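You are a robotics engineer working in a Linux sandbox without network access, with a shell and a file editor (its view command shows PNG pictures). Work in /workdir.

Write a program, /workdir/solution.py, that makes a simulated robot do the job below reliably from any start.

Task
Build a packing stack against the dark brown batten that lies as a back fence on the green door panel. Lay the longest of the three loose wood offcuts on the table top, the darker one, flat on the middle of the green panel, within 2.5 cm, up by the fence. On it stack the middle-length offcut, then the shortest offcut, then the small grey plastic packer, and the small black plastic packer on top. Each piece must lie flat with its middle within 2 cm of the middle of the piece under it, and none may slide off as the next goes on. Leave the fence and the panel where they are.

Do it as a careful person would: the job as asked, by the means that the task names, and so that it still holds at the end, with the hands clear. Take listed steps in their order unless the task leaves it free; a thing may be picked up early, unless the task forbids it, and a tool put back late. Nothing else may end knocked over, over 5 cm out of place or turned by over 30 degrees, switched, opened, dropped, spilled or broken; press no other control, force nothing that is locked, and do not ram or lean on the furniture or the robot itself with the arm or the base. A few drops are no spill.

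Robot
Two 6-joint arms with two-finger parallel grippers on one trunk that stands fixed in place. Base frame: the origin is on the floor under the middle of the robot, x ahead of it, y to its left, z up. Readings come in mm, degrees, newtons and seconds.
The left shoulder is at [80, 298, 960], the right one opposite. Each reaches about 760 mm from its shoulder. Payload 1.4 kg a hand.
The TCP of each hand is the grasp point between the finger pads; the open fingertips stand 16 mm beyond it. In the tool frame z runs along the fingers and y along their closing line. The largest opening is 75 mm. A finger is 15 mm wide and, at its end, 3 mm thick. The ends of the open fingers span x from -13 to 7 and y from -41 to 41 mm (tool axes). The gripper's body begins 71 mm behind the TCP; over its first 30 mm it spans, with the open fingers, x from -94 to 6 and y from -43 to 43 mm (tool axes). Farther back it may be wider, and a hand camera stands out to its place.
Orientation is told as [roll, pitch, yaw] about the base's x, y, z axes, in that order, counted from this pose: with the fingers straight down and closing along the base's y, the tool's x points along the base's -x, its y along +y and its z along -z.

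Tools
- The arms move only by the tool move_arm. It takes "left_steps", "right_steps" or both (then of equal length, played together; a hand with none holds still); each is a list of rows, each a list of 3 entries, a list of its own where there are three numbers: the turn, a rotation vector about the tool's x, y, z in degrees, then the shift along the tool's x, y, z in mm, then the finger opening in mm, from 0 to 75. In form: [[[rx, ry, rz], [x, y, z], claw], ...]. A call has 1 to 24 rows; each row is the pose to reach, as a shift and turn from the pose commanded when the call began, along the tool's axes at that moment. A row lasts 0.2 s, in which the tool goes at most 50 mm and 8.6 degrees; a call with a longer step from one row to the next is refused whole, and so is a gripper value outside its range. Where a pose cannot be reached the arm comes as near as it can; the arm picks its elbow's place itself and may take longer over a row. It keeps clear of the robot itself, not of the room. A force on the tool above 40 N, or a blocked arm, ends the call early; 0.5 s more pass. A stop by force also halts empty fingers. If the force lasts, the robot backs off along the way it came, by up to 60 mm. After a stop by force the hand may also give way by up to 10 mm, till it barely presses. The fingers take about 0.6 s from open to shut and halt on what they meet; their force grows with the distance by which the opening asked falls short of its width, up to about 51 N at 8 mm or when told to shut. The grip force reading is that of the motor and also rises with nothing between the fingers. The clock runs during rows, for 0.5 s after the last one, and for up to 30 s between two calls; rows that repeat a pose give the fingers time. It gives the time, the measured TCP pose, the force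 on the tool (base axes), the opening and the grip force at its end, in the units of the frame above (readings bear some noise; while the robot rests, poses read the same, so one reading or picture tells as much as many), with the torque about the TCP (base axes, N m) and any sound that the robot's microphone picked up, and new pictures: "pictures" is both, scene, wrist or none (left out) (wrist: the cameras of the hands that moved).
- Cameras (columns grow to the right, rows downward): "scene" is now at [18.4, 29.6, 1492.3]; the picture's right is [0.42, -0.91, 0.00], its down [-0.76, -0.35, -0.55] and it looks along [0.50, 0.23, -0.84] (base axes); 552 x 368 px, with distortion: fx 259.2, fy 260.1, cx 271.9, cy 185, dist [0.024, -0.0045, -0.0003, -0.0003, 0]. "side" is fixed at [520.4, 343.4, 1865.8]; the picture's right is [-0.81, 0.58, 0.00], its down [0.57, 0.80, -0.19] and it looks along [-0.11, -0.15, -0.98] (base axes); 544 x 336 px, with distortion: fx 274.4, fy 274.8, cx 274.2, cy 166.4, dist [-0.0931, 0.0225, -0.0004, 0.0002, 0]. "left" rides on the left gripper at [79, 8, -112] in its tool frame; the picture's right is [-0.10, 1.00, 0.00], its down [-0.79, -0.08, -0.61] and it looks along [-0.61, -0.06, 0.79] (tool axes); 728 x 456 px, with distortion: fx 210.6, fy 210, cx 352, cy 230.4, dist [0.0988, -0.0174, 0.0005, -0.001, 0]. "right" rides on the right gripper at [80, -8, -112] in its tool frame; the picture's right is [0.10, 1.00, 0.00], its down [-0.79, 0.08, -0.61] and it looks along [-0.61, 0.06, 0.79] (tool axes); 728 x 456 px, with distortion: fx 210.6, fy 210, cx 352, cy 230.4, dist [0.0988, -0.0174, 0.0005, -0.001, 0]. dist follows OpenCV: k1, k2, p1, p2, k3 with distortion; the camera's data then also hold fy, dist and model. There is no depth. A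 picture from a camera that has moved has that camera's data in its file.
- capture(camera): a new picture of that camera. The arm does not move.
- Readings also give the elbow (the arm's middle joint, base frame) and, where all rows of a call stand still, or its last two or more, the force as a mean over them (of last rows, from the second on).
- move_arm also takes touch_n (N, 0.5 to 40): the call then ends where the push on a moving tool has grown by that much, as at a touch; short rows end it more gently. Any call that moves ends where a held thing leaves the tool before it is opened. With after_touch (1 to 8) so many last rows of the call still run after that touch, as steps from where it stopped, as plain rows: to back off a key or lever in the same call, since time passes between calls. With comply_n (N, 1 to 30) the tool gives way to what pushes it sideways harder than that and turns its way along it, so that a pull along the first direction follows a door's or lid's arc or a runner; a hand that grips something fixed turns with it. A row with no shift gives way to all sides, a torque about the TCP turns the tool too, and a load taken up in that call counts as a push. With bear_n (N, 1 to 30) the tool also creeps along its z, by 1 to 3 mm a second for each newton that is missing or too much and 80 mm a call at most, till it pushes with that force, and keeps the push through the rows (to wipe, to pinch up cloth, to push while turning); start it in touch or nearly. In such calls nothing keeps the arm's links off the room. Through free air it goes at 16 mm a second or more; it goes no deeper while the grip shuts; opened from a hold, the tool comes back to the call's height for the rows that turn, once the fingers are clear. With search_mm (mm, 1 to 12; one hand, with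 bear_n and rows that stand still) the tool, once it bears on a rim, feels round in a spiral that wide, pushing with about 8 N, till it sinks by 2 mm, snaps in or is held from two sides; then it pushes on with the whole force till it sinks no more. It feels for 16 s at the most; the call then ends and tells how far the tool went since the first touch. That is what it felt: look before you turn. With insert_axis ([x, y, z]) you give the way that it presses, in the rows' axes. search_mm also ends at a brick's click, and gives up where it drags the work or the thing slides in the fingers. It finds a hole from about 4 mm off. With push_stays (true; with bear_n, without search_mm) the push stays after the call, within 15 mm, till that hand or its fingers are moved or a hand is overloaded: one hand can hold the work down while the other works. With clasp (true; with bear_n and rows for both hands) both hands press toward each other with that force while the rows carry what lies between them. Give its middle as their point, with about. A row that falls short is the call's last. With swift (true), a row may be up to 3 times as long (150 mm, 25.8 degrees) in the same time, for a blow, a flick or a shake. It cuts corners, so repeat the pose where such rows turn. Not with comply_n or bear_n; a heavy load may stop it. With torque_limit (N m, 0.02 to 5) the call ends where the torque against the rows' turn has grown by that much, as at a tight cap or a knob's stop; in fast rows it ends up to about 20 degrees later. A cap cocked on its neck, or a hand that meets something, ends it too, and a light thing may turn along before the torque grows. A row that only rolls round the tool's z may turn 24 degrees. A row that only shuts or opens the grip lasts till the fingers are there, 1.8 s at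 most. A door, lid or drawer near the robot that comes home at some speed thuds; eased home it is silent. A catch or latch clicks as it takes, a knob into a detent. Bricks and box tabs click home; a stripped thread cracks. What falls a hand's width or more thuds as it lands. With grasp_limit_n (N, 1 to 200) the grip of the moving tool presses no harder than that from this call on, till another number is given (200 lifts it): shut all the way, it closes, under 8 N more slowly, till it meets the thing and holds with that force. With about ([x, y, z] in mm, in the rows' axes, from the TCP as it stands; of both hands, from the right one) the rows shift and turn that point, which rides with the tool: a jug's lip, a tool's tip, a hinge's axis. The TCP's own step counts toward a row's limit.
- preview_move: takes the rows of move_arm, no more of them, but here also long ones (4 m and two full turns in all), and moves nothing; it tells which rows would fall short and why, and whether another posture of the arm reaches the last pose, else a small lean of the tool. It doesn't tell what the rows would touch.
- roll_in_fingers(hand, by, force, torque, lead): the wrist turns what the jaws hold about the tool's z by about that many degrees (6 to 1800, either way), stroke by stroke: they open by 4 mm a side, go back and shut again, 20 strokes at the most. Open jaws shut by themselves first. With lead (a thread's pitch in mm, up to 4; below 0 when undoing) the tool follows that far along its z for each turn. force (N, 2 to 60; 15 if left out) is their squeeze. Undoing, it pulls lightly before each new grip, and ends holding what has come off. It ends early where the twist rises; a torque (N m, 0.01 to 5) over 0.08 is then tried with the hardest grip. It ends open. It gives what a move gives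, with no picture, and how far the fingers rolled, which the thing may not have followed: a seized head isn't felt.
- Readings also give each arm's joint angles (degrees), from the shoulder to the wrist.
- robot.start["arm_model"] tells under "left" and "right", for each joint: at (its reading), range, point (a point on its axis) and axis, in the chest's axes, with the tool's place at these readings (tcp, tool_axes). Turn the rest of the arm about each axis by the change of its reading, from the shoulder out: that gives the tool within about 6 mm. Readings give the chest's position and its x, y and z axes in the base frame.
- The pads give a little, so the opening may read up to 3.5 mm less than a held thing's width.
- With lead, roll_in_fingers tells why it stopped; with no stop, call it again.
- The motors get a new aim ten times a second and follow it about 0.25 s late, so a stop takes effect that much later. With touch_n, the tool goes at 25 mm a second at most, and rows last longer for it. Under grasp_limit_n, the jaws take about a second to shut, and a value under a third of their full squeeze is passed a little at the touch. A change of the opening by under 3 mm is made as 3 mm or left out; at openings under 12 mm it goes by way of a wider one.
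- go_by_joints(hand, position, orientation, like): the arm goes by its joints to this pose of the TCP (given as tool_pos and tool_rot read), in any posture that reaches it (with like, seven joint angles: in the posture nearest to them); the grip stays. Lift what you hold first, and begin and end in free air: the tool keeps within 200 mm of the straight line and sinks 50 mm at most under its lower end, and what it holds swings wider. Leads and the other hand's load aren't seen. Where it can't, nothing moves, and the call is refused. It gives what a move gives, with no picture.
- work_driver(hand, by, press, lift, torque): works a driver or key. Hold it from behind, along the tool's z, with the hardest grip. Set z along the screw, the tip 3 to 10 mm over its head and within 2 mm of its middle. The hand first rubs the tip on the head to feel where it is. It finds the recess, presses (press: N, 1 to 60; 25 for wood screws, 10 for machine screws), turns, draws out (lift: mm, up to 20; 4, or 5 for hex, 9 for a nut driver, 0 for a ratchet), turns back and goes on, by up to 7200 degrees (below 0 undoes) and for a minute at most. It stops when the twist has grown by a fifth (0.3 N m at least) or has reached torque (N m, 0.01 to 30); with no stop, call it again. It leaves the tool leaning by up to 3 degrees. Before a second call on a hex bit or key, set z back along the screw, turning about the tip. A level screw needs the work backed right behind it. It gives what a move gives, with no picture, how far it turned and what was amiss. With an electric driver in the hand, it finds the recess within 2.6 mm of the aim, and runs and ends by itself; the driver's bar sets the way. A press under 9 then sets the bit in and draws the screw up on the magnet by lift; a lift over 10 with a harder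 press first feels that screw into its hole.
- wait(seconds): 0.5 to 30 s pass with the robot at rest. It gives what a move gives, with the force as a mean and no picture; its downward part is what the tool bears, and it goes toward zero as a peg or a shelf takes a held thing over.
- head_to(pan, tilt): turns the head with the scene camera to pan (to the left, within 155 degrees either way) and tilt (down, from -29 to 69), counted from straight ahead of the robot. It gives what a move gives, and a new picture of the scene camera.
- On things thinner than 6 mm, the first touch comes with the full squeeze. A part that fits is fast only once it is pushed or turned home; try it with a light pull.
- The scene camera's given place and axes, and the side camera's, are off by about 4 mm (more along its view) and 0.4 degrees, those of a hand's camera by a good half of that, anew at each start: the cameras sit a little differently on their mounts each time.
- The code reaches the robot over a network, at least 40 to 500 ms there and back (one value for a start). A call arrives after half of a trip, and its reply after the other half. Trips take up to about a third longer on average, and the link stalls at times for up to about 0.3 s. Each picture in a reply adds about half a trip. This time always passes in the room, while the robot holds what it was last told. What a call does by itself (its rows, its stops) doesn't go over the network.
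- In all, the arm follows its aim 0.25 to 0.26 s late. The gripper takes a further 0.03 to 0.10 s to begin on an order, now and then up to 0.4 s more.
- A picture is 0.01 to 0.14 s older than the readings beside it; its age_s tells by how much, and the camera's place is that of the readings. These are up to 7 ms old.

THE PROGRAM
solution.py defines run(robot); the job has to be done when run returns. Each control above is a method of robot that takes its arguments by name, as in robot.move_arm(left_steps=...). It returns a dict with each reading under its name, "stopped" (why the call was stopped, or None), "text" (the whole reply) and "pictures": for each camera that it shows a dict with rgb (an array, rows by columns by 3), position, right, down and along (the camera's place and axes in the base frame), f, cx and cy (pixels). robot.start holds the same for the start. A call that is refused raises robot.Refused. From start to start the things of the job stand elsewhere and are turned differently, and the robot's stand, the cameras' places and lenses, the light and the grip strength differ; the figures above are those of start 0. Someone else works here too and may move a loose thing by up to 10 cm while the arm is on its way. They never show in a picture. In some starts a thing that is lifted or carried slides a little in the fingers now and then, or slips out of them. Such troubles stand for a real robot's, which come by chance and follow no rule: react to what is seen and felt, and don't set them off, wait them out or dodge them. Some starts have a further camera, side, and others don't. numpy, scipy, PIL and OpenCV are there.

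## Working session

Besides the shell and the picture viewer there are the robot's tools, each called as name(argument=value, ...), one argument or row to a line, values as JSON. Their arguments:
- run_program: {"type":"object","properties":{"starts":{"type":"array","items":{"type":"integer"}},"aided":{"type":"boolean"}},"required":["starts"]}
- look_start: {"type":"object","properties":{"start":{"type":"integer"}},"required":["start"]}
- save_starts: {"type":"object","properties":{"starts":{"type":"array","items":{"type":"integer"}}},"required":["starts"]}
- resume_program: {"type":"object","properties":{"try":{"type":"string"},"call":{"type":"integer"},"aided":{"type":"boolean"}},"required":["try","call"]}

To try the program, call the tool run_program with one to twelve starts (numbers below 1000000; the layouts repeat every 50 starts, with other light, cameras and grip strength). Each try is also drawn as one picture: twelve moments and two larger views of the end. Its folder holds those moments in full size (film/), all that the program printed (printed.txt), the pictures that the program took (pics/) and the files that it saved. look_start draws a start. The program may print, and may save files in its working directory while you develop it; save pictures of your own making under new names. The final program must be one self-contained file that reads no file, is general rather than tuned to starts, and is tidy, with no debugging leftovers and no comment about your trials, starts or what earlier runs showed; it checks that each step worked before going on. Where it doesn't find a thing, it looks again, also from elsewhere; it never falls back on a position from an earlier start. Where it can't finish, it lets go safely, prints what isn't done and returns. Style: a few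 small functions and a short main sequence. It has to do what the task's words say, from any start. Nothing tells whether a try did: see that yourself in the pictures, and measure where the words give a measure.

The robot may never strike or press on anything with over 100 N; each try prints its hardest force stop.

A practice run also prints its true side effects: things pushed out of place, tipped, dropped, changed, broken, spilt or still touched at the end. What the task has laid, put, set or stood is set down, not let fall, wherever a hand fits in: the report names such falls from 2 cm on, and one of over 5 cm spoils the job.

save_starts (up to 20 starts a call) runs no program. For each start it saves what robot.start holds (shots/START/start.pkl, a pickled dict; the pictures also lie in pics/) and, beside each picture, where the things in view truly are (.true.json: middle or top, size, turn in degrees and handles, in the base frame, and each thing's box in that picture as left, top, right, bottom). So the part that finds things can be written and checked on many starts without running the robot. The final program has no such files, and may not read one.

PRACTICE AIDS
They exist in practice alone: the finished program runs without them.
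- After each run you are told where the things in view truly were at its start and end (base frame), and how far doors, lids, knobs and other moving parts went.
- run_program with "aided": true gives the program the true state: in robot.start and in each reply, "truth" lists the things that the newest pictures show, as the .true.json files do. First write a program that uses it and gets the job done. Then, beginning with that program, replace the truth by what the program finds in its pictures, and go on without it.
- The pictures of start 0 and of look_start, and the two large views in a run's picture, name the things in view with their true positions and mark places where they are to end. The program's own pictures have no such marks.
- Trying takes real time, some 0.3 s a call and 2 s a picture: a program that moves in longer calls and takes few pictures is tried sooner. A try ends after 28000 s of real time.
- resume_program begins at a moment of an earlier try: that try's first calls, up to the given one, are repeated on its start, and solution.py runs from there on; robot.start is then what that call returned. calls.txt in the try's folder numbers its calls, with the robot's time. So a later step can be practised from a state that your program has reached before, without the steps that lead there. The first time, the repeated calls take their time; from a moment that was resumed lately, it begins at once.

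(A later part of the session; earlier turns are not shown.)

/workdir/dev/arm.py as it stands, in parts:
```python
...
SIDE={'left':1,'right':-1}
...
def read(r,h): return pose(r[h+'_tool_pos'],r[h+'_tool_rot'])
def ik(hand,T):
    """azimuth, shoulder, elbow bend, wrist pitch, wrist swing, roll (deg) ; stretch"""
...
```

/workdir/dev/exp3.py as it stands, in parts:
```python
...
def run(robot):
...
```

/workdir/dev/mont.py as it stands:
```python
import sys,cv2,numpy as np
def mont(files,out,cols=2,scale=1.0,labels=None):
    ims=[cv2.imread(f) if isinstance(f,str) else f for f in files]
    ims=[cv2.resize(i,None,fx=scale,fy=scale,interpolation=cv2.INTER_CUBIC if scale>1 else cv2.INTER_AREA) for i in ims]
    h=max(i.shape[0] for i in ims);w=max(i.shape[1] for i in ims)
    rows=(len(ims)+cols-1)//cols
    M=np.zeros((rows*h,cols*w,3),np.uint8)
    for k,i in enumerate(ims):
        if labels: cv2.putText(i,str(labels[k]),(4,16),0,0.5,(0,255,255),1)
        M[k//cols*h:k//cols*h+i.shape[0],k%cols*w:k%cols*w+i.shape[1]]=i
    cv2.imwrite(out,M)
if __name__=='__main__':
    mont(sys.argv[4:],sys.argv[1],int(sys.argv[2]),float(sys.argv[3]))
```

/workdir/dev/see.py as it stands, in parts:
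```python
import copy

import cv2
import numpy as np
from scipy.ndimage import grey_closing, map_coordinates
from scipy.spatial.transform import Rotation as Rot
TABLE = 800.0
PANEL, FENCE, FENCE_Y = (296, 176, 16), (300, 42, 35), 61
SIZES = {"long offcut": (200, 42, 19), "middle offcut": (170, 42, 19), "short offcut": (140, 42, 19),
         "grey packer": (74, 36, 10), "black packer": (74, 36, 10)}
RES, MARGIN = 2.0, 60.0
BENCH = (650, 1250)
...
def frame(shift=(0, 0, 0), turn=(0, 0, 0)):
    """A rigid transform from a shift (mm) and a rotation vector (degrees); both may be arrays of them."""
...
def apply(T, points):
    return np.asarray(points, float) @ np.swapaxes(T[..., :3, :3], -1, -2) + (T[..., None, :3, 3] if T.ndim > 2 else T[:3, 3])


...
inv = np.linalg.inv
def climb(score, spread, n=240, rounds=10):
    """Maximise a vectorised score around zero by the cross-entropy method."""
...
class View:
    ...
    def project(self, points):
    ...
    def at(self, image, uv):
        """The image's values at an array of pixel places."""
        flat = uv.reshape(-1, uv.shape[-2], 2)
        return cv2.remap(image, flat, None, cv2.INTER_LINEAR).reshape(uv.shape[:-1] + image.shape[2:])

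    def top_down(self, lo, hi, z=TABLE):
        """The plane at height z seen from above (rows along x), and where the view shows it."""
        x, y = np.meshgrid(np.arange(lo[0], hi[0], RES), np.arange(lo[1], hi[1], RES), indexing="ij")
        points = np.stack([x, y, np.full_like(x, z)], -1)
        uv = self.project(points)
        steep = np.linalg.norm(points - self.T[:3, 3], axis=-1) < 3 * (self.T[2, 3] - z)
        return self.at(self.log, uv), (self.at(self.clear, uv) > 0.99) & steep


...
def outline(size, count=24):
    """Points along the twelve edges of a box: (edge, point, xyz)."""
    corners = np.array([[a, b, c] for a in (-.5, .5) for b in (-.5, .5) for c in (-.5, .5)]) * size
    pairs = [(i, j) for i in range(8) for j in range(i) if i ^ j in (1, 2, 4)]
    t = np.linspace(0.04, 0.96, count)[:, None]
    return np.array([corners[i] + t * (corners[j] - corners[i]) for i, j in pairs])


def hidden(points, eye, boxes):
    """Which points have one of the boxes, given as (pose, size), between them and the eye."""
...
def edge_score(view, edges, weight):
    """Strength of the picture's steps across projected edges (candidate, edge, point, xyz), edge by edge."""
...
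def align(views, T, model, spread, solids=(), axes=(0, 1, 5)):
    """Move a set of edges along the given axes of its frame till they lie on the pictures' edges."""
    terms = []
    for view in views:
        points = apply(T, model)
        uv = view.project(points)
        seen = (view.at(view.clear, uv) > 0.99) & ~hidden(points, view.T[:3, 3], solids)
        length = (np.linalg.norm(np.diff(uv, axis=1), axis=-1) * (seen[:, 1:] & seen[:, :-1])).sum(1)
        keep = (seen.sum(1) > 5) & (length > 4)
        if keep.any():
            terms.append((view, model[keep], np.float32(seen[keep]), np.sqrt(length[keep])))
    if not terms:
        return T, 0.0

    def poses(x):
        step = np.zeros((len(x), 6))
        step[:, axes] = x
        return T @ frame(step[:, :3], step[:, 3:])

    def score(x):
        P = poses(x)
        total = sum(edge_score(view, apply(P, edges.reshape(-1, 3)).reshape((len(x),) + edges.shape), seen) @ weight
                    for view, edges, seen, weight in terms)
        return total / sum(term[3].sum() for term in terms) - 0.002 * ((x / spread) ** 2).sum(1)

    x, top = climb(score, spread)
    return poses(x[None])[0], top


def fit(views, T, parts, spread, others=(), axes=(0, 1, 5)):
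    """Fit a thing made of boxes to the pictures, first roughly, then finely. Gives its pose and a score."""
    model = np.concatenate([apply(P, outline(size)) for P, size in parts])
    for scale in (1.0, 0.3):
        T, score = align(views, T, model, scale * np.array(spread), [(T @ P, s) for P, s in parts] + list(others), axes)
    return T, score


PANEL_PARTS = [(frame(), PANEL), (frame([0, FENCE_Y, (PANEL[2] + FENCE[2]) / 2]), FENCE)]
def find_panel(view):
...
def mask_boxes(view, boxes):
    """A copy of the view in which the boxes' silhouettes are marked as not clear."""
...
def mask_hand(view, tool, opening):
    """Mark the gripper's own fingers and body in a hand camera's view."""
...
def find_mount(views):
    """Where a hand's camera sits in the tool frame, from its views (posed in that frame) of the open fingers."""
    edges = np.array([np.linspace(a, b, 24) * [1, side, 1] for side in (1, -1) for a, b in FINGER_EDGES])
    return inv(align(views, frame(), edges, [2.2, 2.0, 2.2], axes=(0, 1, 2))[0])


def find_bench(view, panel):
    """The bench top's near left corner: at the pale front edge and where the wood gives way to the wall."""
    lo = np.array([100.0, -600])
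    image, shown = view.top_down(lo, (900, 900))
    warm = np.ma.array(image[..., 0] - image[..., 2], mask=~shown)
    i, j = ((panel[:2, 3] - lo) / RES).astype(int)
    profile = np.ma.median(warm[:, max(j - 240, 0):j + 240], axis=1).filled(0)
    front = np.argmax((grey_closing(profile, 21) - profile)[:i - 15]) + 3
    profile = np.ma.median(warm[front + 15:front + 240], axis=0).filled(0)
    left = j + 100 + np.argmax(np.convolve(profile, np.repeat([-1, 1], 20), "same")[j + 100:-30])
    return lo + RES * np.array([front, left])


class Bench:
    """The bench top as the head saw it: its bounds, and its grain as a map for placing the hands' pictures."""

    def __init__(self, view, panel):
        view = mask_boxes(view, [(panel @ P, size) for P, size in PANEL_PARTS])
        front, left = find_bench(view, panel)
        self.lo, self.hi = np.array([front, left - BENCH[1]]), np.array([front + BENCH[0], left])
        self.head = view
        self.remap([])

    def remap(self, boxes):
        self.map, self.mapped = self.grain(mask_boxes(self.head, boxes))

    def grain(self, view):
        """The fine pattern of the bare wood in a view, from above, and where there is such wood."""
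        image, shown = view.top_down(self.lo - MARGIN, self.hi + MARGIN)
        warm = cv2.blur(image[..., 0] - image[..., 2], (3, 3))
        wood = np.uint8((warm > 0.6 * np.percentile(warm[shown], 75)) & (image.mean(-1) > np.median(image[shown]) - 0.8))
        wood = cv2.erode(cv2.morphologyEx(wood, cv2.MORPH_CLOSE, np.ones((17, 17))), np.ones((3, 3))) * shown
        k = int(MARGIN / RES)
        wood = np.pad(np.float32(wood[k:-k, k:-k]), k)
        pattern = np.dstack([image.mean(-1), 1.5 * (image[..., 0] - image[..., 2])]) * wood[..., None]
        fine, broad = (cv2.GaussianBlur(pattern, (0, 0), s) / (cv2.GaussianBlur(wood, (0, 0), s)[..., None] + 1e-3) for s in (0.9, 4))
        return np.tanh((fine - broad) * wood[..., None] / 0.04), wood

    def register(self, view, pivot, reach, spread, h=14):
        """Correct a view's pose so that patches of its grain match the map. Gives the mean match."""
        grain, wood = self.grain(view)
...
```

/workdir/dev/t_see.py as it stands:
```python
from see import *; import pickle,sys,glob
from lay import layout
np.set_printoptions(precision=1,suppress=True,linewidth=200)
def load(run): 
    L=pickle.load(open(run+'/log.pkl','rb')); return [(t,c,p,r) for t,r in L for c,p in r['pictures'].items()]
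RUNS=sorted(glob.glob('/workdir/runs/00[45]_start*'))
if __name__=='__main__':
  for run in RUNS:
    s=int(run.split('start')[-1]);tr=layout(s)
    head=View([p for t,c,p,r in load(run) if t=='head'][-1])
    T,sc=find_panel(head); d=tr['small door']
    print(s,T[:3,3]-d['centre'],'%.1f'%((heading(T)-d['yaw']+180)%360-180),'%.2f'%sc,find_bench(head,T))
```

View /workdir/v/a.png

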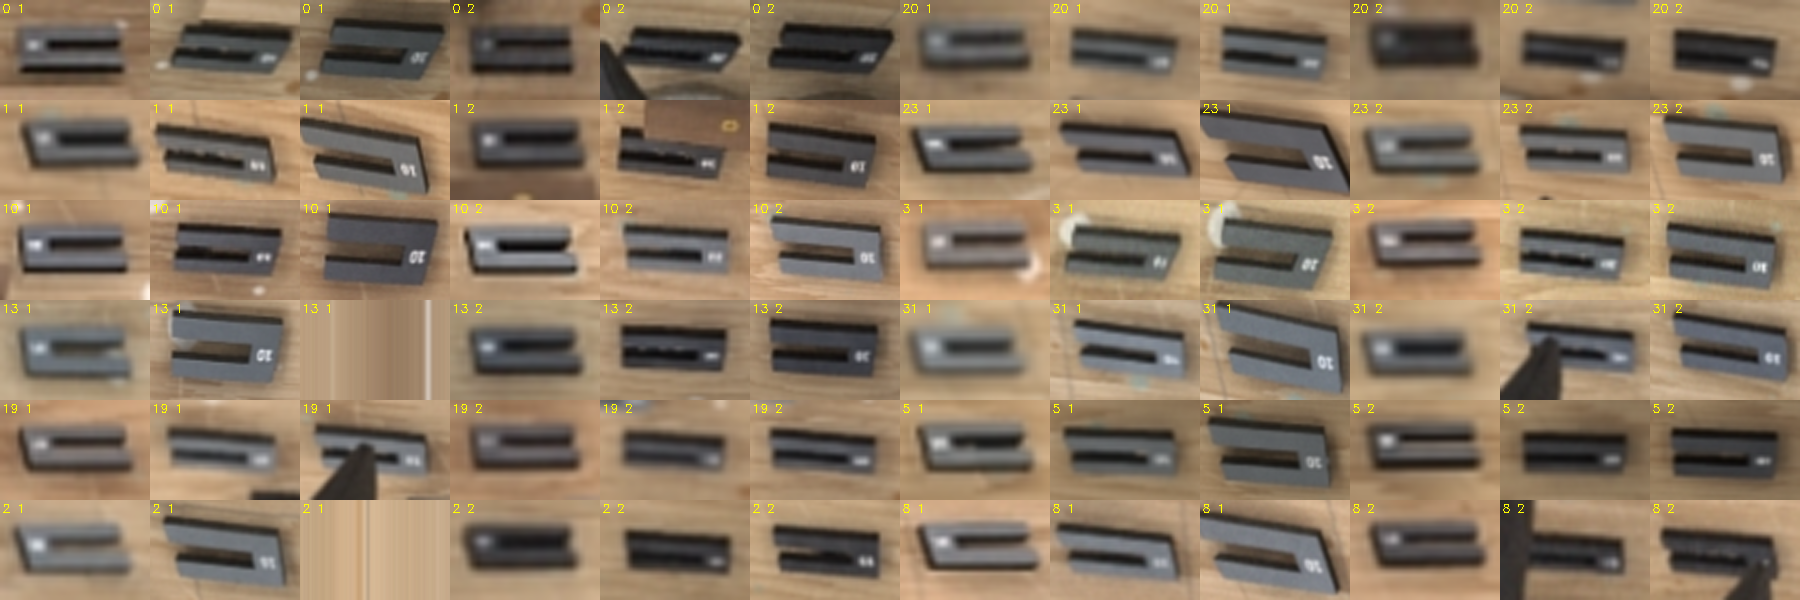

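```bash
cd /workdir/dev && python3 - <<'E'
import json,glob
for s in range(35):
    o=set()
    for f in glob.glob(f'/workdir/shots/{s}/pics/*.true.json'):
        th=json.load(open(f))['things']
        p=[tuple(int(c) for c in t['centre'][:2]) for t in th if t['name']=='packer']
        if len(p)==2:o.add(tuple(p))
    print(s,o,end='; ')
print([t['name'] for t in th])
E
python3 - <<'E'
import pickle
L=pickle.load(open('/workdir/runs/004_start3/log.pkl','rb'))
print([(t,list(r['pictures'])) for t,r in L])
print(L[5][1].get('truth'))
E
cat exp2.py
```

```text
0 {((542, -142), (652, -86))}; 1 {((573, -410), (587, -245))}; 2 {((405, -380), (663, -319))}; 3 {((502, -188), (556, -296))}; 4 {((446, -371), (702, -271))}; 5 {((543, -347), (646, -260))}; 6 {((619, -211), (723, -294))}; 7 {((404, -346), (612, -472))}; 8 {((511, -457), (719, -402))}; 9 {((537, -353), (554, -178))}; 10 {((542, -328), (477, -216))}; 11 {((471, -295), (652, -181))}; 12 {((459, -297), (543, -435))}; 13 {((348, -245), (599, -261))}; 14 {((444, -396), (605, -241))}; 15 {((475, -189), (545, -209))}; 16 {((587, -304), (663, -287))}; 17 {((564, -208), (614, -196))}; 18 {((518, -374), (726, -326))}; 19 {((703, -367), (778, -312))}; 20 {((686, -257), (780, -256))}; 21 {((525, -180), (622, -225))}; 22 {((487, -317), (764, -301))}; 23 {((548, -359), (506, -476))}; 24 {((483, -184), (642, -171))}; 25 {((431, -91), (575, -212))}; 26 {((634, -262), (560, -304))}; 27 {((476, -304), (594, -298))}; 28 {((404, -206), (501, -369))}; 29 {((575, -137), (711, -285))}; 30 {((478, -170), (563, -257))}; 31 {((492, -363), (577, -342))}; 32 {((348, -233), (626, -232))}; 33 {((538, -168), (606, -69))}; 34 {((399, -267), (577, -317))}; ['oak offcut', 'small door', 'plywood offcut', 'pine offcut', 'packer', 'packer', 'first old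 screw head', 'old batten', 'paint pot', 'sanding block', 'pot of worktop oil']
[('start', ['scene', 'right', 'left', 'side']), ('lift', []), ('park', []), ('head', ['scene']), ('head', ['scene']), ('head', ['scene']), ('survey1', ['right', 'left']), ('survey2', ['right', 'left']), ('hover', ['right', 'left']), ('hover', ['right', 'left']), ('up', []), ('hover', ['right', 'left']), ('hover', ['right', 'left']), ('up', []), ('hover', []), ('hover', ['right', 'left']), ('hover', ['right', 'left']), ('up', [])]
[{'name': 'oak offcut', 'centre': [395.0, 339.0, 809.0], 'size': [200.0, 42.0, 19.0], 'yaw': -90.0, 'tilt': 0, 'foot_top_z': [800.0, 819.0]}, {'name': 'small door', 'centre': [464.0, 64.0, 808.0], 'size': [296.0, 176.0, 16.0], 'yaw': 2.0, 'tilt': 0, 'foot_top_z': [800.0, 816.0]}, {'name': 'plywood offcut', 'centre': [463.0, 320.0, 809.0], 'size': [170.0, 42.0, 19.0], 'yaw': -90.0, 'tilt': 0, 'foot_top_z': [800.0, 819.0]}, {'name': 'pine offcut', 'centre': [428.0, -319.0, 809.0], 'size': [140.0, 42.0, 19.0], 'yaw': -90.0, 'tilt': 0, 'foot_top_z': [800.0, 819.0]}, {'name': 'packer', 'centre': [502.0, -188.0, 805.0], 'size': [74.0, 36.0, 10.0], 'yaw': -90.0, 'tilt': 0, 'foot_top_z': [800.0, 810.0]}, {'name': 'packer', 'centre': [556.0, -296.0, 805.0], 'size': [74.0, 36.0, 10.0], 'yaw': -90.0, 'tilt': 0, 'foot_top_z': [800.0, 810.0]}, {'name': 'sanding block', 'centre': [404.0, -460.0, 815.0], 'size': [102.0, 68.0, 30.0], 'yaw': -160.0, 'tilt': 0, 'foot_top_z': [800.0, 830.0]}, {'name': 'first old screw head', 'centre': [362.0, 121.0, 851.0], 'moves': 'turns', 'axis': [0.0, 0.0, -1.0], 'pivot': [362.0, 121.0, 852.0], 'now': -0.0, 'shut_open': [0.0, 360.0]}, {'name': 'old batten', 'centre': [462.0, 125.0, 833.0], 'size': [300.0, 42.0, 35.0], 'yaw': 2.0, 'tilt': 0, 'foot_top_z':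 [816.0, 851.0]}]
def run(robot):
    x=X(robot)
    tr={}
    r=x.go('lift',left=fk('left',ik('left',pose([300,200,1030],[0,-15,0]))[0]),right=pose([300,-200,1030],[0,-15,0]))
    r=x.go('park',left=fk('left',[10,-40,100,50,0,0]),right=fk('right',[-10,-40,100,50,0,0]))
    for pan in (20,-20,0):
        r=x.keep('head',robot.head_to(pan=pan,tilt=58))
        for t in r['truth']: tr[t['name'],tuple(t['centre'])]=t
    T={}
    for k in sorted(tr):
        n=k[0]
        if n=='packer': n='packer%d'%(1+('packer1' in T))
        T[n]=tr[k]
    x.go('survey1',left=pose([300,300,1070],[0,-20,0]),right=pose([300,-300,1070],[0,-20,0]),pictures='wrist')
    x.go('survey2',left=pose([450,260,1050],[0,-20,0]),right=pose([450,-260,1050],[0,-20,0]),pictures='wrist')
    for nl,nr in (('oak offcut','pine offcut'),('plywood offcut','packer1'),('plywood offcut','packer2')):
        for dz in (130,60):
            G={}
            for h,n in (('left',nl),('right',nr)):
                c=np.array(T[n]['centre'])+[0,0,dz]
                yaw=90*SIDE[h]*(-1 if nr=='packer2' else 1)
                for tilt in range(0,60,3):
                    P=pose(c,[0,0,yaw]); P[:3,:3]=Rot.from_euler('y',-tilt,degrees=True).as_matrix()@P[:3,:3]
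                    q,d=ik(h,P)
                    if d<505 and q[3]<84: break
                if abs(q[5])>114:
                    P[:3,:3]=P[:3,:3]@Rot.from_euler('z',180,degrees=True).as_matrix()
                if ik(h,P)[1]<512 and abs(ik(h,P)[0][5])<116: G[h]=P
            if G: x.go('hover',pictures='wrist',**G)
        x.go('up',**{h:fk(h,ik(h,x.cmd[h])[0]+[0,-20,10,0,0,0]) for h in SIDE})
    x.save()
```

```bash
cd /workdir/dev && cat > lay.py <<'E'
import json,glob,pickle,numpy as np
def layout(s):
    out={}
    for f in sorted(glob.glob(f'/workdir/shots/{s}/pics/*.true.json')):
        th=json.load(open(f))['things']
        pk=[t for t in th if t['name']=='packer']
        if len(pk)==2: out['grey'],out['black']=pk
        for t in th:
            if t['name']!='packer' and 'size' in t: out[t['name']]=t
    return out
def start(s): return pickle.load(open(f'/workdir/shots/{s}/start.pkl','rb'))
E
cat > t_reach.py <<'E'
from arm import *; from lay import *
from see import frame
for s in range(35):
    L=layout(s); d=L['small door']; P=frame(d['centre'],[0,0,d['yaw']]); out='%2d panel %s yaw %4d'%(s,np.int_(d['centre'][:2]),d['yaw'])
    for z in (14+16+20,14+16+57+10+20):
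      for h in SIDE:
        best=None
        for roll in sorted(range(-30,31,2),key=abs):
            for tilt in sorted(range(-40,41,5),key=abs):
                for flip in (0,180):
                    T=P@frame([0,5,z-8],[0,0,flip])@frame(turn=[roll,0,0])@frame(turn=[0,tilt,0])@frame(turn=[0,180,0])
                    q,dd=ik(h,T)
                    if dd<507 and abs(q[5])<112 and abs(q[4])<80 and q[3]<85 and best is None: best=(abs(roll),tilt)
            if best: break
        out+=' | %s %s'%(h[0],best)
    print(out)
E
python3 t_reach.py
```

```text
 0 panel [587 223] yaw  -90 | l (6, 0) | r None | l (10, 10) | r None
 1 panel [ 440 -118] yaw  -90 | l (0, -30) | r (0, 0) | l (0, -40) | r (0, 0)
 2 panel [375 -93] yaw    2 | l (0, -10) | r (0, 0) | l (0, -20) | r (0, 0)
 3 panel [464  64] yaw    2 | l (0, 0) | r (0, -25) | l (0, -5) | r (0, -30)
 4 panel [408  15] yaw  -74 | l (0, 0) | r (0, 0) | l (0, -5) | r (0, 0)
 5 panel [406 -99] yaw -161 | l (0, 10) | r (0, 0) | l (0, 25) | r (0, 0)
 6 panel [548   4] yaw   91 | l (0, -40) | r (0, -40) | l (4, -40) | r (6, -40)
 7 panel [439 -76] yaw   60 | l (0, 15) | r (0, 0) | l (2, 30) | r (0, 0)
 8 panel [396 -55] yaw   80 | l (0, -5) | r (0, 0) | l (0, -15) | r (0, 0)
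 9 panel [447  46] yaw -106 | l (0, 0) | r (0, -15) | l (0, 0) | r (0, -25)
10 panel [397   6] yaw -106 | l (0, 0) | r (0, 0) | l (0, 0) | r (0, -5)
11 panel [424  -1] yaw  -89 | l (0, 0) | r (0, 0) | l (0, -10) | r (0, -10)
12 panel [420 -30] yaw -162 | l (0, -5) | r (0, 0) | l (0, 10) | r (0, -5)
13 panel [367  87] yaw    5 | l (0, 0) | r (0, -10) | l (0, 0) | r (0, -15)
14 panel [ 362 -105] yaw  -17 | l (0, -10) | r (0, 0) | l (0, -20) | r (0, 0)
15 panel [393  19] yaw -174 | l (0, 0) | r (0, 0) | l (0, 0) | r (0, -5)
16 panel [489  81] yaw -171 | l (0, -5) | r (0, -30) | l (0, -15) | r (0, -35)
17 panel [429  38] yaw -155 | l (0, 0) | r (0, -10) | l (0, 0) | r (0, -15)
18 panel [425 -89] yaw   88 | l (0, -20) | r (0, 0) | l (0, -25) | r (0, 0)
19 panel [643 -26] yaw   13 | l (24, -40) | r (14, -40) | l (30, -40) | r None
20 panel [473 -49] yaw  109 | l (0, -20) | r (0, 0) | l (0, -25) | r (0, 0)
21 panel [438 137] yaw -139 | l (0, 0) | r (0, -30) | l (0, 0) | r (0, -35)
22 panel [516 -54] yaw    9 | l (0, -35) | r (0, -15) | l (0, -40) | r (0, -20)
23 panel [ 441 -127] yaw  -40 | l (0, -25) | r (0, 0) | l (0, -30) | r (0, 0)
24 panel [396  61] yaw  178 | l (0, 0) | r (0, -5) | l (0, 0) | r (0, -15)
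25 panel [490 145] yaw  -90 | l (0, 0) | r (8, -40) | l (0, 0) | r (16, -40)
26 panel [465 -93] yaw    2 | l (0, -30) | r (0, 0) | l (0, -35) | r (0, -5)
27 panel [364 -17] yaw   24 | l (0, 0) | r (0, 0) | l (0, 0) | r (0, 0)
28 panel [415 -32] yaw   -5 | l (0, -5) | r (0, 0) | l (0, -10) | r (0, -5)
29 panel [444  36] yaw -172 | l (0, 0) | r (0, -10) | l (0, -10) | r (0, -20)
30 panel [510  66] yaw   95 | l (0, -10) | r (0, -40) | l (0, -20) | r (6, -40)
31 panel [409  22] yaw  -29 | l (0, 0) | r (0, 0) | l (0, -5) | r (0, 0)
32 panel [475 -21] yaw  -14 | l (0, -15) | r (0, -10) | l (0, -20) | r (0, -20)
33 panel [470 134] yaw  177 | l (0, 0) | r (2, -40) | l (0, -5) | r (8, -40)
34 panel [400  45] yaw  -22 | l (0, 0) | r (0, 0) | l (0, 0) | r (0, 0)
```

```bash
cd /workdir/dev && cp see.py see_old.py && python3 - <<'E'
s=open('see.py').read()
head=s[:s.index('def find_bench')]
head=head.replace('''SIZES = {"long offcut": (200, 42, 19), "middle offcut": (170, 42, 19), "short offcut": (140, 42, 19),
         "grey packer": (74, 36, 10), "black packer": (74, 36, 10)}
''','''Kind = namedtuple("Kind", "size tint")
OAK, PLY, PINE = Kind((200, 42, 19), (-.35, .14, .11)), Kind((170, 42, 19), (-.06, .04, .05)), Kind((140, 42, 19), (.34, .01, -.02))
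PACKER, BLOCK = Kind((74, 36, 10), (-.35, -.14, -.21)), Kind((102, 68, 30), (.22, .05, .11))
TINT = np.float32([[1 / 3, 1, 0], [1 / 3, -1, 1], [1 / 3, 0, -1]])
''').replace('import copy\n','import copy\nfrom collections import namedtuple\n').replace('grey_closing, ','')
tail='''def find_bench(view, panel):
    """The bench top's far left corner, where the wood gives way to the two walls."""
    lo = panel[:2, 3] - [60, 500]
    image, shown = view.top_down(lo, lo + [800, 1400])
    warm = cv2.blur(image[..., 0] - image[..., 2], (3, 9)) * shown
    profiles = np.percentile(warm[:, :350], 85, axis=1), np.median(warm[:120], axis=0)
    return lo + RES * np.array([k + np.argmax(np.convolve(p, np.repeat([-1, 1], 20), "same")[k:-30]) for p, k in zip(profiles, (120, 350))])


class Bench:
    """The bench top as the head saw it: its bounds, and its grain as a map for placing the hands' pictures."""

    def __init__(self, view, panel):
        self.hi = find_bench(view, panel)
        self.lo, self.head = self.hi - BENCH, view

    def remap(self, boxes):
        self.map, self.mapped = self.grain(self.head, boxes)

    def grain(self, view, boxes):
        """The fine pattern of the bare wood in a view, from above, and where there is such wood."""
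        image, shown = mask_boxes(view, boxes).top_down(self.lo, self.hi)
        if shown.sum() < 500:
            return np.zeros_like(self.map), np.zeros_like(self.mapped)
        warm = cv2.blur(image[..., 0] - image[..., 2], (3, 3))
        wood = np.uint8((warm > 0.6 * np.percentile(warm[shown], 75)) & (image.mean(-1) > np.median(image[shown]) - 0.8))
        view.wood = np.median(image[shown & (wood > 0)], axis=0)
        wood = np.float32(cv2.erode(cv2.morphologyEx(wood, cv2.MORPH_CLOSE, np.ones((17, 17))), np.ones((3, 3))) * shown)
        pattern = np.dstack([image.mean(-1), 1.5 * (image[..., 0] - image[..., 2])]) * wood[..., None]
        fine, broad = (cv2.GaussianBlur(pattern, (0, 0), s) / (cv2.GaussianBlur(wood, (0, 0), s)[..., None] + 1e-3) for s in (0.9, 4))
        return (cv2.copyMakeBorder(a, *[RIM] * 4, cv2.BORDER_CONSTANT) for a in (np.tanh((fine - broad) * wood[..., None] / 0.04), wood))

    def register(self, view, boxes, pivot, reach, spread, h=14):
        """Correct a view's pose so that patches of its grain match the map. Gives the mean match."""
        grain, wood = self.grain(view, boxes)
        both, g = cv2.blur(wood * self.mapped, (2 * h, 2 * h)), h + reach
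        cells = g + h * np.argwhere(both[g:-g:h, g:-g:h] > 0.45)
        if len(cells) < 12:
            return 0.0
        match = np.array([cv2.matchTemplate(self.map[i - g:i + g, j - g:j + g], grain[i - h:i + h, j - h:j + h], cv2.TM_CCOEFF_NORMED)
                          for i, j in cells]).clip(0) ** 2
        points = np.c_[self.lo + RES * (cells - RIM - 0.5), np.full(len(cells), TABLE)]

        def change(x):
            return frame(pivot) @ frame(x[:3], x[3:]) @ frame(-pivot)

        def drift(x):
            eye, ends = apply(change(x), view.T[:3, 3]), apply(change(x), points)
            return (eye + (ends - eye) * (TABLE - eye[2]) / (ends - eye)[:, 2:] - points)[:, :2] / RES

        slope = np.array([drift(0.1 * e) * 10 for e in np.eye(6)])

        def score(x):
            rows, cols = np.einsum("ck,kpa->acp", x, slope) + reach
            index = np.broadcast_to(np.arange(len(cells)), rows.shape)
            return map_coordinates(match, [index, rows, cols], order=1).sum(1) - 0.05 * ((x / spread) ** 2).sum(1)

        x, top = climb(score, spread, 60 * reach + 120, 12)
        view.T = change(x) @ view.T
        return top / len(cells)


def tint_match(view, colours, kind):
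    """How well colours from a view, taken against the bench's own, suit a kind of thing: 0 to 1."""
    off = ((colours - view.wood) @ TINT - np.float32(kind.tint)) / np.float32([0.6 if kind is PACKER else 0.22, 0.08, 0.08])
    return np.exp(-0.5 * (off * off).sum(-1))


def scan(views, kind, level, lo, hi, yaws=np.arange(0, 180, 5)):
    """Score every place and yaw of a thing's top face by its edges and colour; gives the best yaw and score per place."""
    maps = [view.top_down(lo, hi, level + kind.size[2]) for view in views]
    shape = maps[0][1].shape
    side = int(np.hypot(*shape))
    length, width = (2 * int(round(s / RES / 2)) for s in kind.size[:2])
    tint = sum(tint_match(view, image, kind) * shown for view, (image, shown) in zip(views, maps)) / (sum(m[1] for m in maps) + 1e-3)
    scores = []
    for yaw in yaws:
        M = cv2.getRotationMatrix2D((shape[1] / 2, shape[0] / 2), 90 - yaw, 1) + [[0, 0, (side - shape[1]) / 2], [0, 0, (side - shape[0]) / 2]]
        sums, counts = np.zeros((2, 2, side, side), np.float32)
        for image, shown in maps:
            image, shown = cv2.warpAffine(image, M, (side, side)), cv2.erode(cv2.warpAffine(np.float32(shown), M, (side, side)), np.ones((3, 3)))
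            for k, (dx, dy, window) in enumerate([(0, 1, (length // 3 | 1, 1)), (1, 0, (1, width - 3))]):
                step = cv2.blur(cv2.Sobel(image, -1, dx, dy, ksize=1) * shown[..., None], window)
                sums[k] += np.log1p(np.sqrt((step * step) @ np.ones(3, np.float32)) / 0.06)
                counts[k] += cv2.blur(shown, window)
        along, across = (sums + 0.1) / (counts + 0.3)
        along = cv2.dilate(along, np.ones((2, 1)))
        along = (along + np.roll(along, length // 3, 1) + np.roll(along, -(length // 3), 1)) / 3
        score = (np.roll(along, width // 2, 0) * np.roll(along, -width // 2, 0) * np.roll(across, length // 2, 1) * np.roll(across, -length // 2, 1)) ** 0.25
        score *= cv2.blur(cv2.warpAffine(np.float32(tint), M, (side, side)), (length - 3, width - 3))
        scores.append(cv2.warpAffine(score, M, shape[::-1], flags=cv2.WARP_INVERSE_MAP | cv2.INTER_LINEAR))
    return yaws[np.argmax(scores, 0)], np.max(scores, 0)


def likeness(views, T, kind, others=()):
    """How surely a thing lies at a pose: all four edges of its top have to show, round a face of its colour."""
    edges = outline(kind.size)
    edges = apply(T, edges[edges[:, :, 2].min(1) > 0])
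    face = apply(T, [[[x, y, 0.5] for x in np.linspace(-0.44, 0.44, 16) for y in (-0.33, 0.33)]] * np.array(kind.size))
    sums, counts = np.zeros((2, 5))
    for view in views:
        near = (200 / np.linalg.norm(T[:3, 3] - view.T[:3, 3])) ** 0.5
        edge_seen, face_seen = (np.float32(view.shows(points, others)) for points in (edges, face))
        values = np.r_[edge_score(view, edges[None], edge_seen)[0],
                       (tint_match(view, view.at(view.log, view.project(face)), kind) * face_seen).sum() / (face_seen.sum() + 1e-6)]
        weights = near * np.r_[edge_seen.mean(1), face_seen.mean()]
        sums, counts = sums + values * weights, counts + weights
    values = (sums + [0.05, 0.05, 0.05, 0.05, 0]) / (counts + 0.05)
    return values[:4].prod() ** 0.25 * values[4] ** 0.5


def candidates(views, kind, level, lo, hi, others=(), count=4):
    """The likeliest poses of a thing lying on the given level between lo and hi, each with its likeness."""
    pad = int(kind.size[0] / 2 / RES) + 5
    yaw, score = (a[pad:-pad, pad:-pad].copy() for a in scan([mask_boxes(v, others) for v in views], kind, level, lo - RES * pad, hi + RES * pad))
    found = []
    for _ in range(count):
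        i, j = np.unravel_index(score.argmax(), score.shape)
        T = frame([*(lo + RES * np.array([i, j])), level + kind.size[2] / 2], [0, 0, yaw[i, j]])
        T = fit(views, T, [(frame(), kind.size)], [3, 2, 2], others)[0]
        found.append((T, likeness(views, T, kind, others), score[i, j]))
        cv2.circle(score, (int(j), int(i)), 9, 0, -1)
    return sorted(found, key=lambda f: -f[1])
'''
head=head.replace('RES, MARGIN = 2.0, 60.0','RES, RIM = 2.0, 30')
head=head.replace('''    def top_down(self''','''    def shows(self, points, boxes):
        """Which points are in the picture with neither the hand nor one of the boxes before them."""
        return (self.at(self.clear, self.project(points)) > 0.99) & ~hidden(points, self.T[:3, 3], boxes)

    def top_down(self''')
head=head.replace('''        seen = (view.at(view.clear, uv) > 0.99) & ~hidden(points, view.T[:3, 3], solids)
''','''        seen = view.shows(points, solids)
''')
open('see.py','w').write(head+tail)
E
cat > t_find.py <<'E'
from t_see import *; from arm import read; import time
from multiprocessing import Pool
cv2.setNumThreads(1)
def prep(run):
    D=load(run); s=int(run.split('start')[-1]);tr=layout(s)
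    head=View([p for t,c,p,r in D if t=='head'][-1])
    panel,sc=find_panel(head); B=Bench(head,panel); views=[head]; out=''
    solids=[(panel@P,sz) for P,sz in PANEL_PARTS]; B.remap(solids)
    for h in('left','right'):
        S=[(View(p),read(r,h)) for t,c,p,r in D if c==h and t.startswith('survey')]
        for v,T in S: v.T=inv(T)@v.T
        M=find_mount([v for v,T in S])
        for v,T in S:
            v.T=T@M@v.T; mask_hand(v,T,75)
            for reach,sp in ((24,[6,6,5,2.5,2.5,2.5]),(6,[2,2,2,.8,.8,.8]),(3,[1,1,1,.4,.4,.4])): q=B.register(v,solids,T[:3,3],reach,sp)
            views.append(v); out+=' %.2f'%q
    return s,tr,views,panel,B,solids,out
def test(run):
    t0=time.time()
    s,tr,views,panel,B,solids,out=prep(run)
    out='%d %s %s %s %.0fs\n'%(s,B.lo,B.hi,out,time.time()-t0)
    pickle.dump((s,tr,views,panel,B,solids),open('/tmp/prep%d.pkl'%s,'wb'))
    off=panel[:2,3]-tr['small door']['centre'][:2]
    solids=list(solids)
    for kind in (PACKER,PACKER,PINE,BLOCK,OAK,PLY):
        C=candidates(views,kind,TABLE,B.lo,B.hi-[110,0],solids,count=3)
        out+='  %s:'%kind.size[0]
        for T,sc,s0 in C:
            d={k:np.linalg.norm(T[:2,3]-off-t['centre'][:2]) for k,t in tr.items()}; k=min(d,key=d.get)
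            out+=' %.1f/%.1f %s%d'%(sc,s0,k[:3],d[k])
        solids.append((C[0][0],kind.size))
    return out+'   %.0fs'%(time.time()-t0)
if __name__=='__main__':
    with Pool(2) as P:
        for o in P.imap(test,RUNS): print(o)
E
export OMP_NUM_THREADS=1 OPENBLAS_NUM_THREADS=1; python3 t_find.py
```

```text
0 [ 314.7 -628.8] [964.7 621.2]  0.54 0.50 0.59 0.53 8s
  74: 1.9/1.2 bla2 1.7/1.1 gre3 1.4/0.7 bla205  74: 1.7/1.1 gre3 1.4/0.7 bla205 0.9/0.7 gre12  140: 1.5/1.2 pin2 0.6/0.6 san129 0.6/0.7 san216  102: 0.9/0.7 san5 0.6/0.4 san19 0.4/0.3 san10  200: 0.9/0.8 oak2 0.8/0.5 oak7 0.6/0.6 oak17  170: 1.3/1.0 ply2 1.0/0.8 ply87 0.8/0.7 oak114   58s
19 [ 601.6 -709. ] [1251.6  541. ]  0.55 0.63 0.46 0.61 7s
  74: 2.1/1.2 bla2 1.9/1.2 gre0 1.4/0.9 ply407  74: 1.9/1.2 gre0 1.4/0.9 ply407 1.2/0.8 ply395  140: 0.9/0.5 san295 0.9/0.5 san324 0.8/0.5 san287  102: 1.0/0.4 san1 0.9/0.7 san1 0.6/0.4 san5  200: 0.4/0.2 oak67 0.4/0.2 oak84 0.4/0.2 ply106  170: 1.2/0.8 ply4 0.8/0.5 ply148 0.7/0.5 gre371   59s
3 [ 419.7 -596.2] [1069.7  653.8]  0.47 0.53 0.54 0.54 8s
  74: 1.8/1.2 bla5 1.6/1.2 gre4 0.9/0.8 ply569  74: 1.6/1.2 gre4 1.2/0.8 ply423 0.9/0.8 ply569  140: 1.9/1.7 pin5 1.2/0.8 san45 0.8/0.8 pin24  102: 1.1/0.7 san7 0.5/0.4 san18 0.5/0.4 san19  200: 0.6/0.4 oak22 0.6/0.3 oak22 0.3/0.4 ply72  170: 1.3/0.7 ply3 0.7/0.6 oak232 0.6/0.6 oak158   53s
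8 [ 353.3 -628.8] [1003.3  621.2]  0.63 0.62 0.63 0.58 8s
  74: 2.0/1.4 bla5 1.5/1.1 gre4 1.2/0.9 ply507  74: 1.5/1.1 gre4 1.2/0.9 ply507 0.9/0.9 ply564  140: 0.7/0.6 san55 0.7/0.6 san57 0.7/0.6 bla167  102: 0.6/0.3 bla204 0.6/0.3 bla160 0.6/0.3 bla167  200: 1.1/0.8 oak0 1.1/0.4 oak0 1.1/0.4 oak0  170: 1.3/1.0 ply0 0.7/0.6 oak240 0.6/0.6 oak114   52s
1 [ 304.5 -619.9] [954.5 630.1]  0.67 0.55 0.65 0.52 7s
  74: 1.8/1.2 bla5 1.8/1.2 gre8 1.1/0.9 ply405  74: 1.8/1.2 gre8 1.2/0.9 ply333 1.1/0.9 ply405  140: 1.7/1.4 pin4 0.9/0.7 pin22 0.7/0.7 pin19  102: 1.7/1.2 san8 1.1/0.7 san22 0.9/0.7 san9  200: 1.1/0.4 oak2 1.1/0.3 oak2 0.4/0.2 oak49  170: 1.3/0.9 ply3 0.8/0.6 ply334 0.7/0.6 ply334   47s
10 [ 334.8 -617. ] [984.8 633. ]  0.65 0.64 0.63 0.61 7s
  74: 1.5/1.0 gre2 1.5/1.0 bla2 1.1/0.9 ply443  74: 1.5/1.0 bla2 1.2/0.9 ply425 1.1/0.9 ply443  140: 1.5/1.3 pin1 1.0/0.8 san121 0.8/0.8 san112  102: 1.0/0.8 san1 0.6/0.5 san23 0.6/0.5 san30  200: 1.3/1.1 oak1 0.9/0.6 oak40 0.8/0.7 oak25  170: 1.6/1.3 ply0 0.7/0.6 oak75 0.5/0.6 ply100   49s
13 [ 214.5 -610. ] [864.5 640. ]  0.59 0.43 0.60 0.48 6s
  74: 1.9/1.2 bla1 1.3/0.9 pai240 1.3/1.0 gre1  74: 1.3/0.9 pai240 1.3/1.0 gre1 1.2/0.9 ply312  140: 1.7/1.6 pin2 0.9/0.8 san117 0.7/0.9 san117  102: 1.0/0.7 san4 0.7/0.4 san12 0.5/0.5 san26  200: 1.3/1.0 oak5 0.8/0.6 oak3 0.8/0.6 oak17  170: 1.5/1.1 ply5 0.8/0.8 oak111 0.6/0.7 old145   45s
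2 [ 292.4 -626.8] [942.4 623.2]  0.62 0.45 0.55 0.47 7s
  74: 2.0/1.3 bla3 1.4/1.0 gre3 1.1/0.9 ply277  74: 1.4/1.0 gre3 1.2/0.8 ply353 1.1/0.9 ply277  140: 1.7/0.6 pin1 1.5/1.4 pin1 0.7/0.7 san105  102: 1.3/1.0 san1 0.9/0.6 san14 0.9/0.6 san19  200: 1.3/0.9 oak2 0.8/0.5 oak22 0.8/0.6 oak21  170: 1.3/1.0 ply2 0.5/0.6 oak147 0.5/0.7 oak140   47s
20 [ 414.8 -612.6] [1064.8  637.4]  0.50 0.44 0.52 0.46 7s
  74: 1.8/1.2 bla5 1.7/1.1 gre3 1.1/0.7 ply471  74: 1.7/1.1 gre3 1.1/0.7 ply471 1.0/0.7 ply380  140: 0.9/0.6 pin236 0.8/0.6 pin229 0.6/0.6 pin104  102: 0.8/0.7 pin226 0.6/0.4 pin214 0.4/0.4 pin259  200: 1.0/0.9 oak4 0.8/0.5 oak16 0.7/0.5 oak75  170: 1.1/0.8 ply4 0.7/0.6 oak228 0.7/0.6 oak239   49s
23 [ 342.4 -627.3] [992.4 622.7]  0.62 0.58 0.66 0.55 7s
  74: 1.7/1.1 bla2 1.6/1.2 gre2 1.2/0.8 ply436  74: 1.6/1.2 gre2 1.2/0.8 ply436 1.1/0.8 ply333  140: 0.9/0.6 bla74 0.8/0.6 pin104 0.7/0.6 san85  102: 1.4/0.7 san4 1.4/0.8 san2 0.8/0.6 san17  200: 1.0/0.7 oak2 0.7/0.4 oak11 0.6/0.4 oak18  170: 1.1/0.7 ply2 0.8/0.6 oak354 0.7/0.7 oak189   47s
31 [ 319.9 -632.1] [969.9 617.9]  0.57 0.46 0.59 0.46 7s
  74: 1.6/1.1 bla6 1.4/1.1 gre5 1.1/0.8 ply289  74: 1.4/1.1 gre5 1.1/0.8 ply230 1.1/0.8 ply288  140: 0.8/0.7 san109 0.7/0.7 gre75 0.7/0.7 san130  102: 1.0/0.8 san7 0.9/0.5 san5 0.6/0.5 san19  200: 1.1/0.9 oak6 0.8/0.6 oak23 0.8/0.5 oak4  170: 1.1/0.8 ply5 0.8/0.6 old124 0.7/0.6 oak159   49s
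5 [ 360.7 -618.1] [1010.7  631.9]  0.60 0.54 0.62 0.55 6s
  74: 2.0/1.2 bla4 1.5/1.0 gre2 1.2/0.9 ply400  74: 1.5/1.0 gre2 1.2/0.9 ply401 1.2/0.8 ply440  140: 1.7/1.4 pin2 0.9/0.7 pin67 0.6/0.7 pin14  102: 1.1/0.6 san23 1.0/0.7 san2 0.8/0.5 san9  200: 0.9/0.7 oak10 0.9/0.4 oak10 0.6/0.5 oak6  170: 1.2/0.7 ply3 0.6/0.6 oak188 0.6/0.7 oak185   49s
```

```bash
cd /workdir/dev && cat > t_map.py <<'E'
from t_see import *
from mont import mont
ims=[]
for s in (0,19,13,8,20,23):
    s,tr,views,panel,B,solids=pickle.load(open(f'/tmp/prep{s}.pkl','rb'))
    lo=np.array([100.,-750]);im,sh=views[0].top_down(lo,(1350,750)); im=np.uint8((np.exp(im)-12).clip(0,255))[...,::-1].copy()
    cv2.rectangle(im,tuple(np.int_((B.lo-lo)/2)[::-1].tolist()),tuple(np.int_((B.hi-lo)/2)[::-1].tolist()),(255,0,255),1)
    ims.append(im[::-1,::-1].copy())
mont(ims,'../v/a.png',3,0.8,[0,19,13,8,20,23])
E
python3 t_map.py
```

```text
(no output)
```

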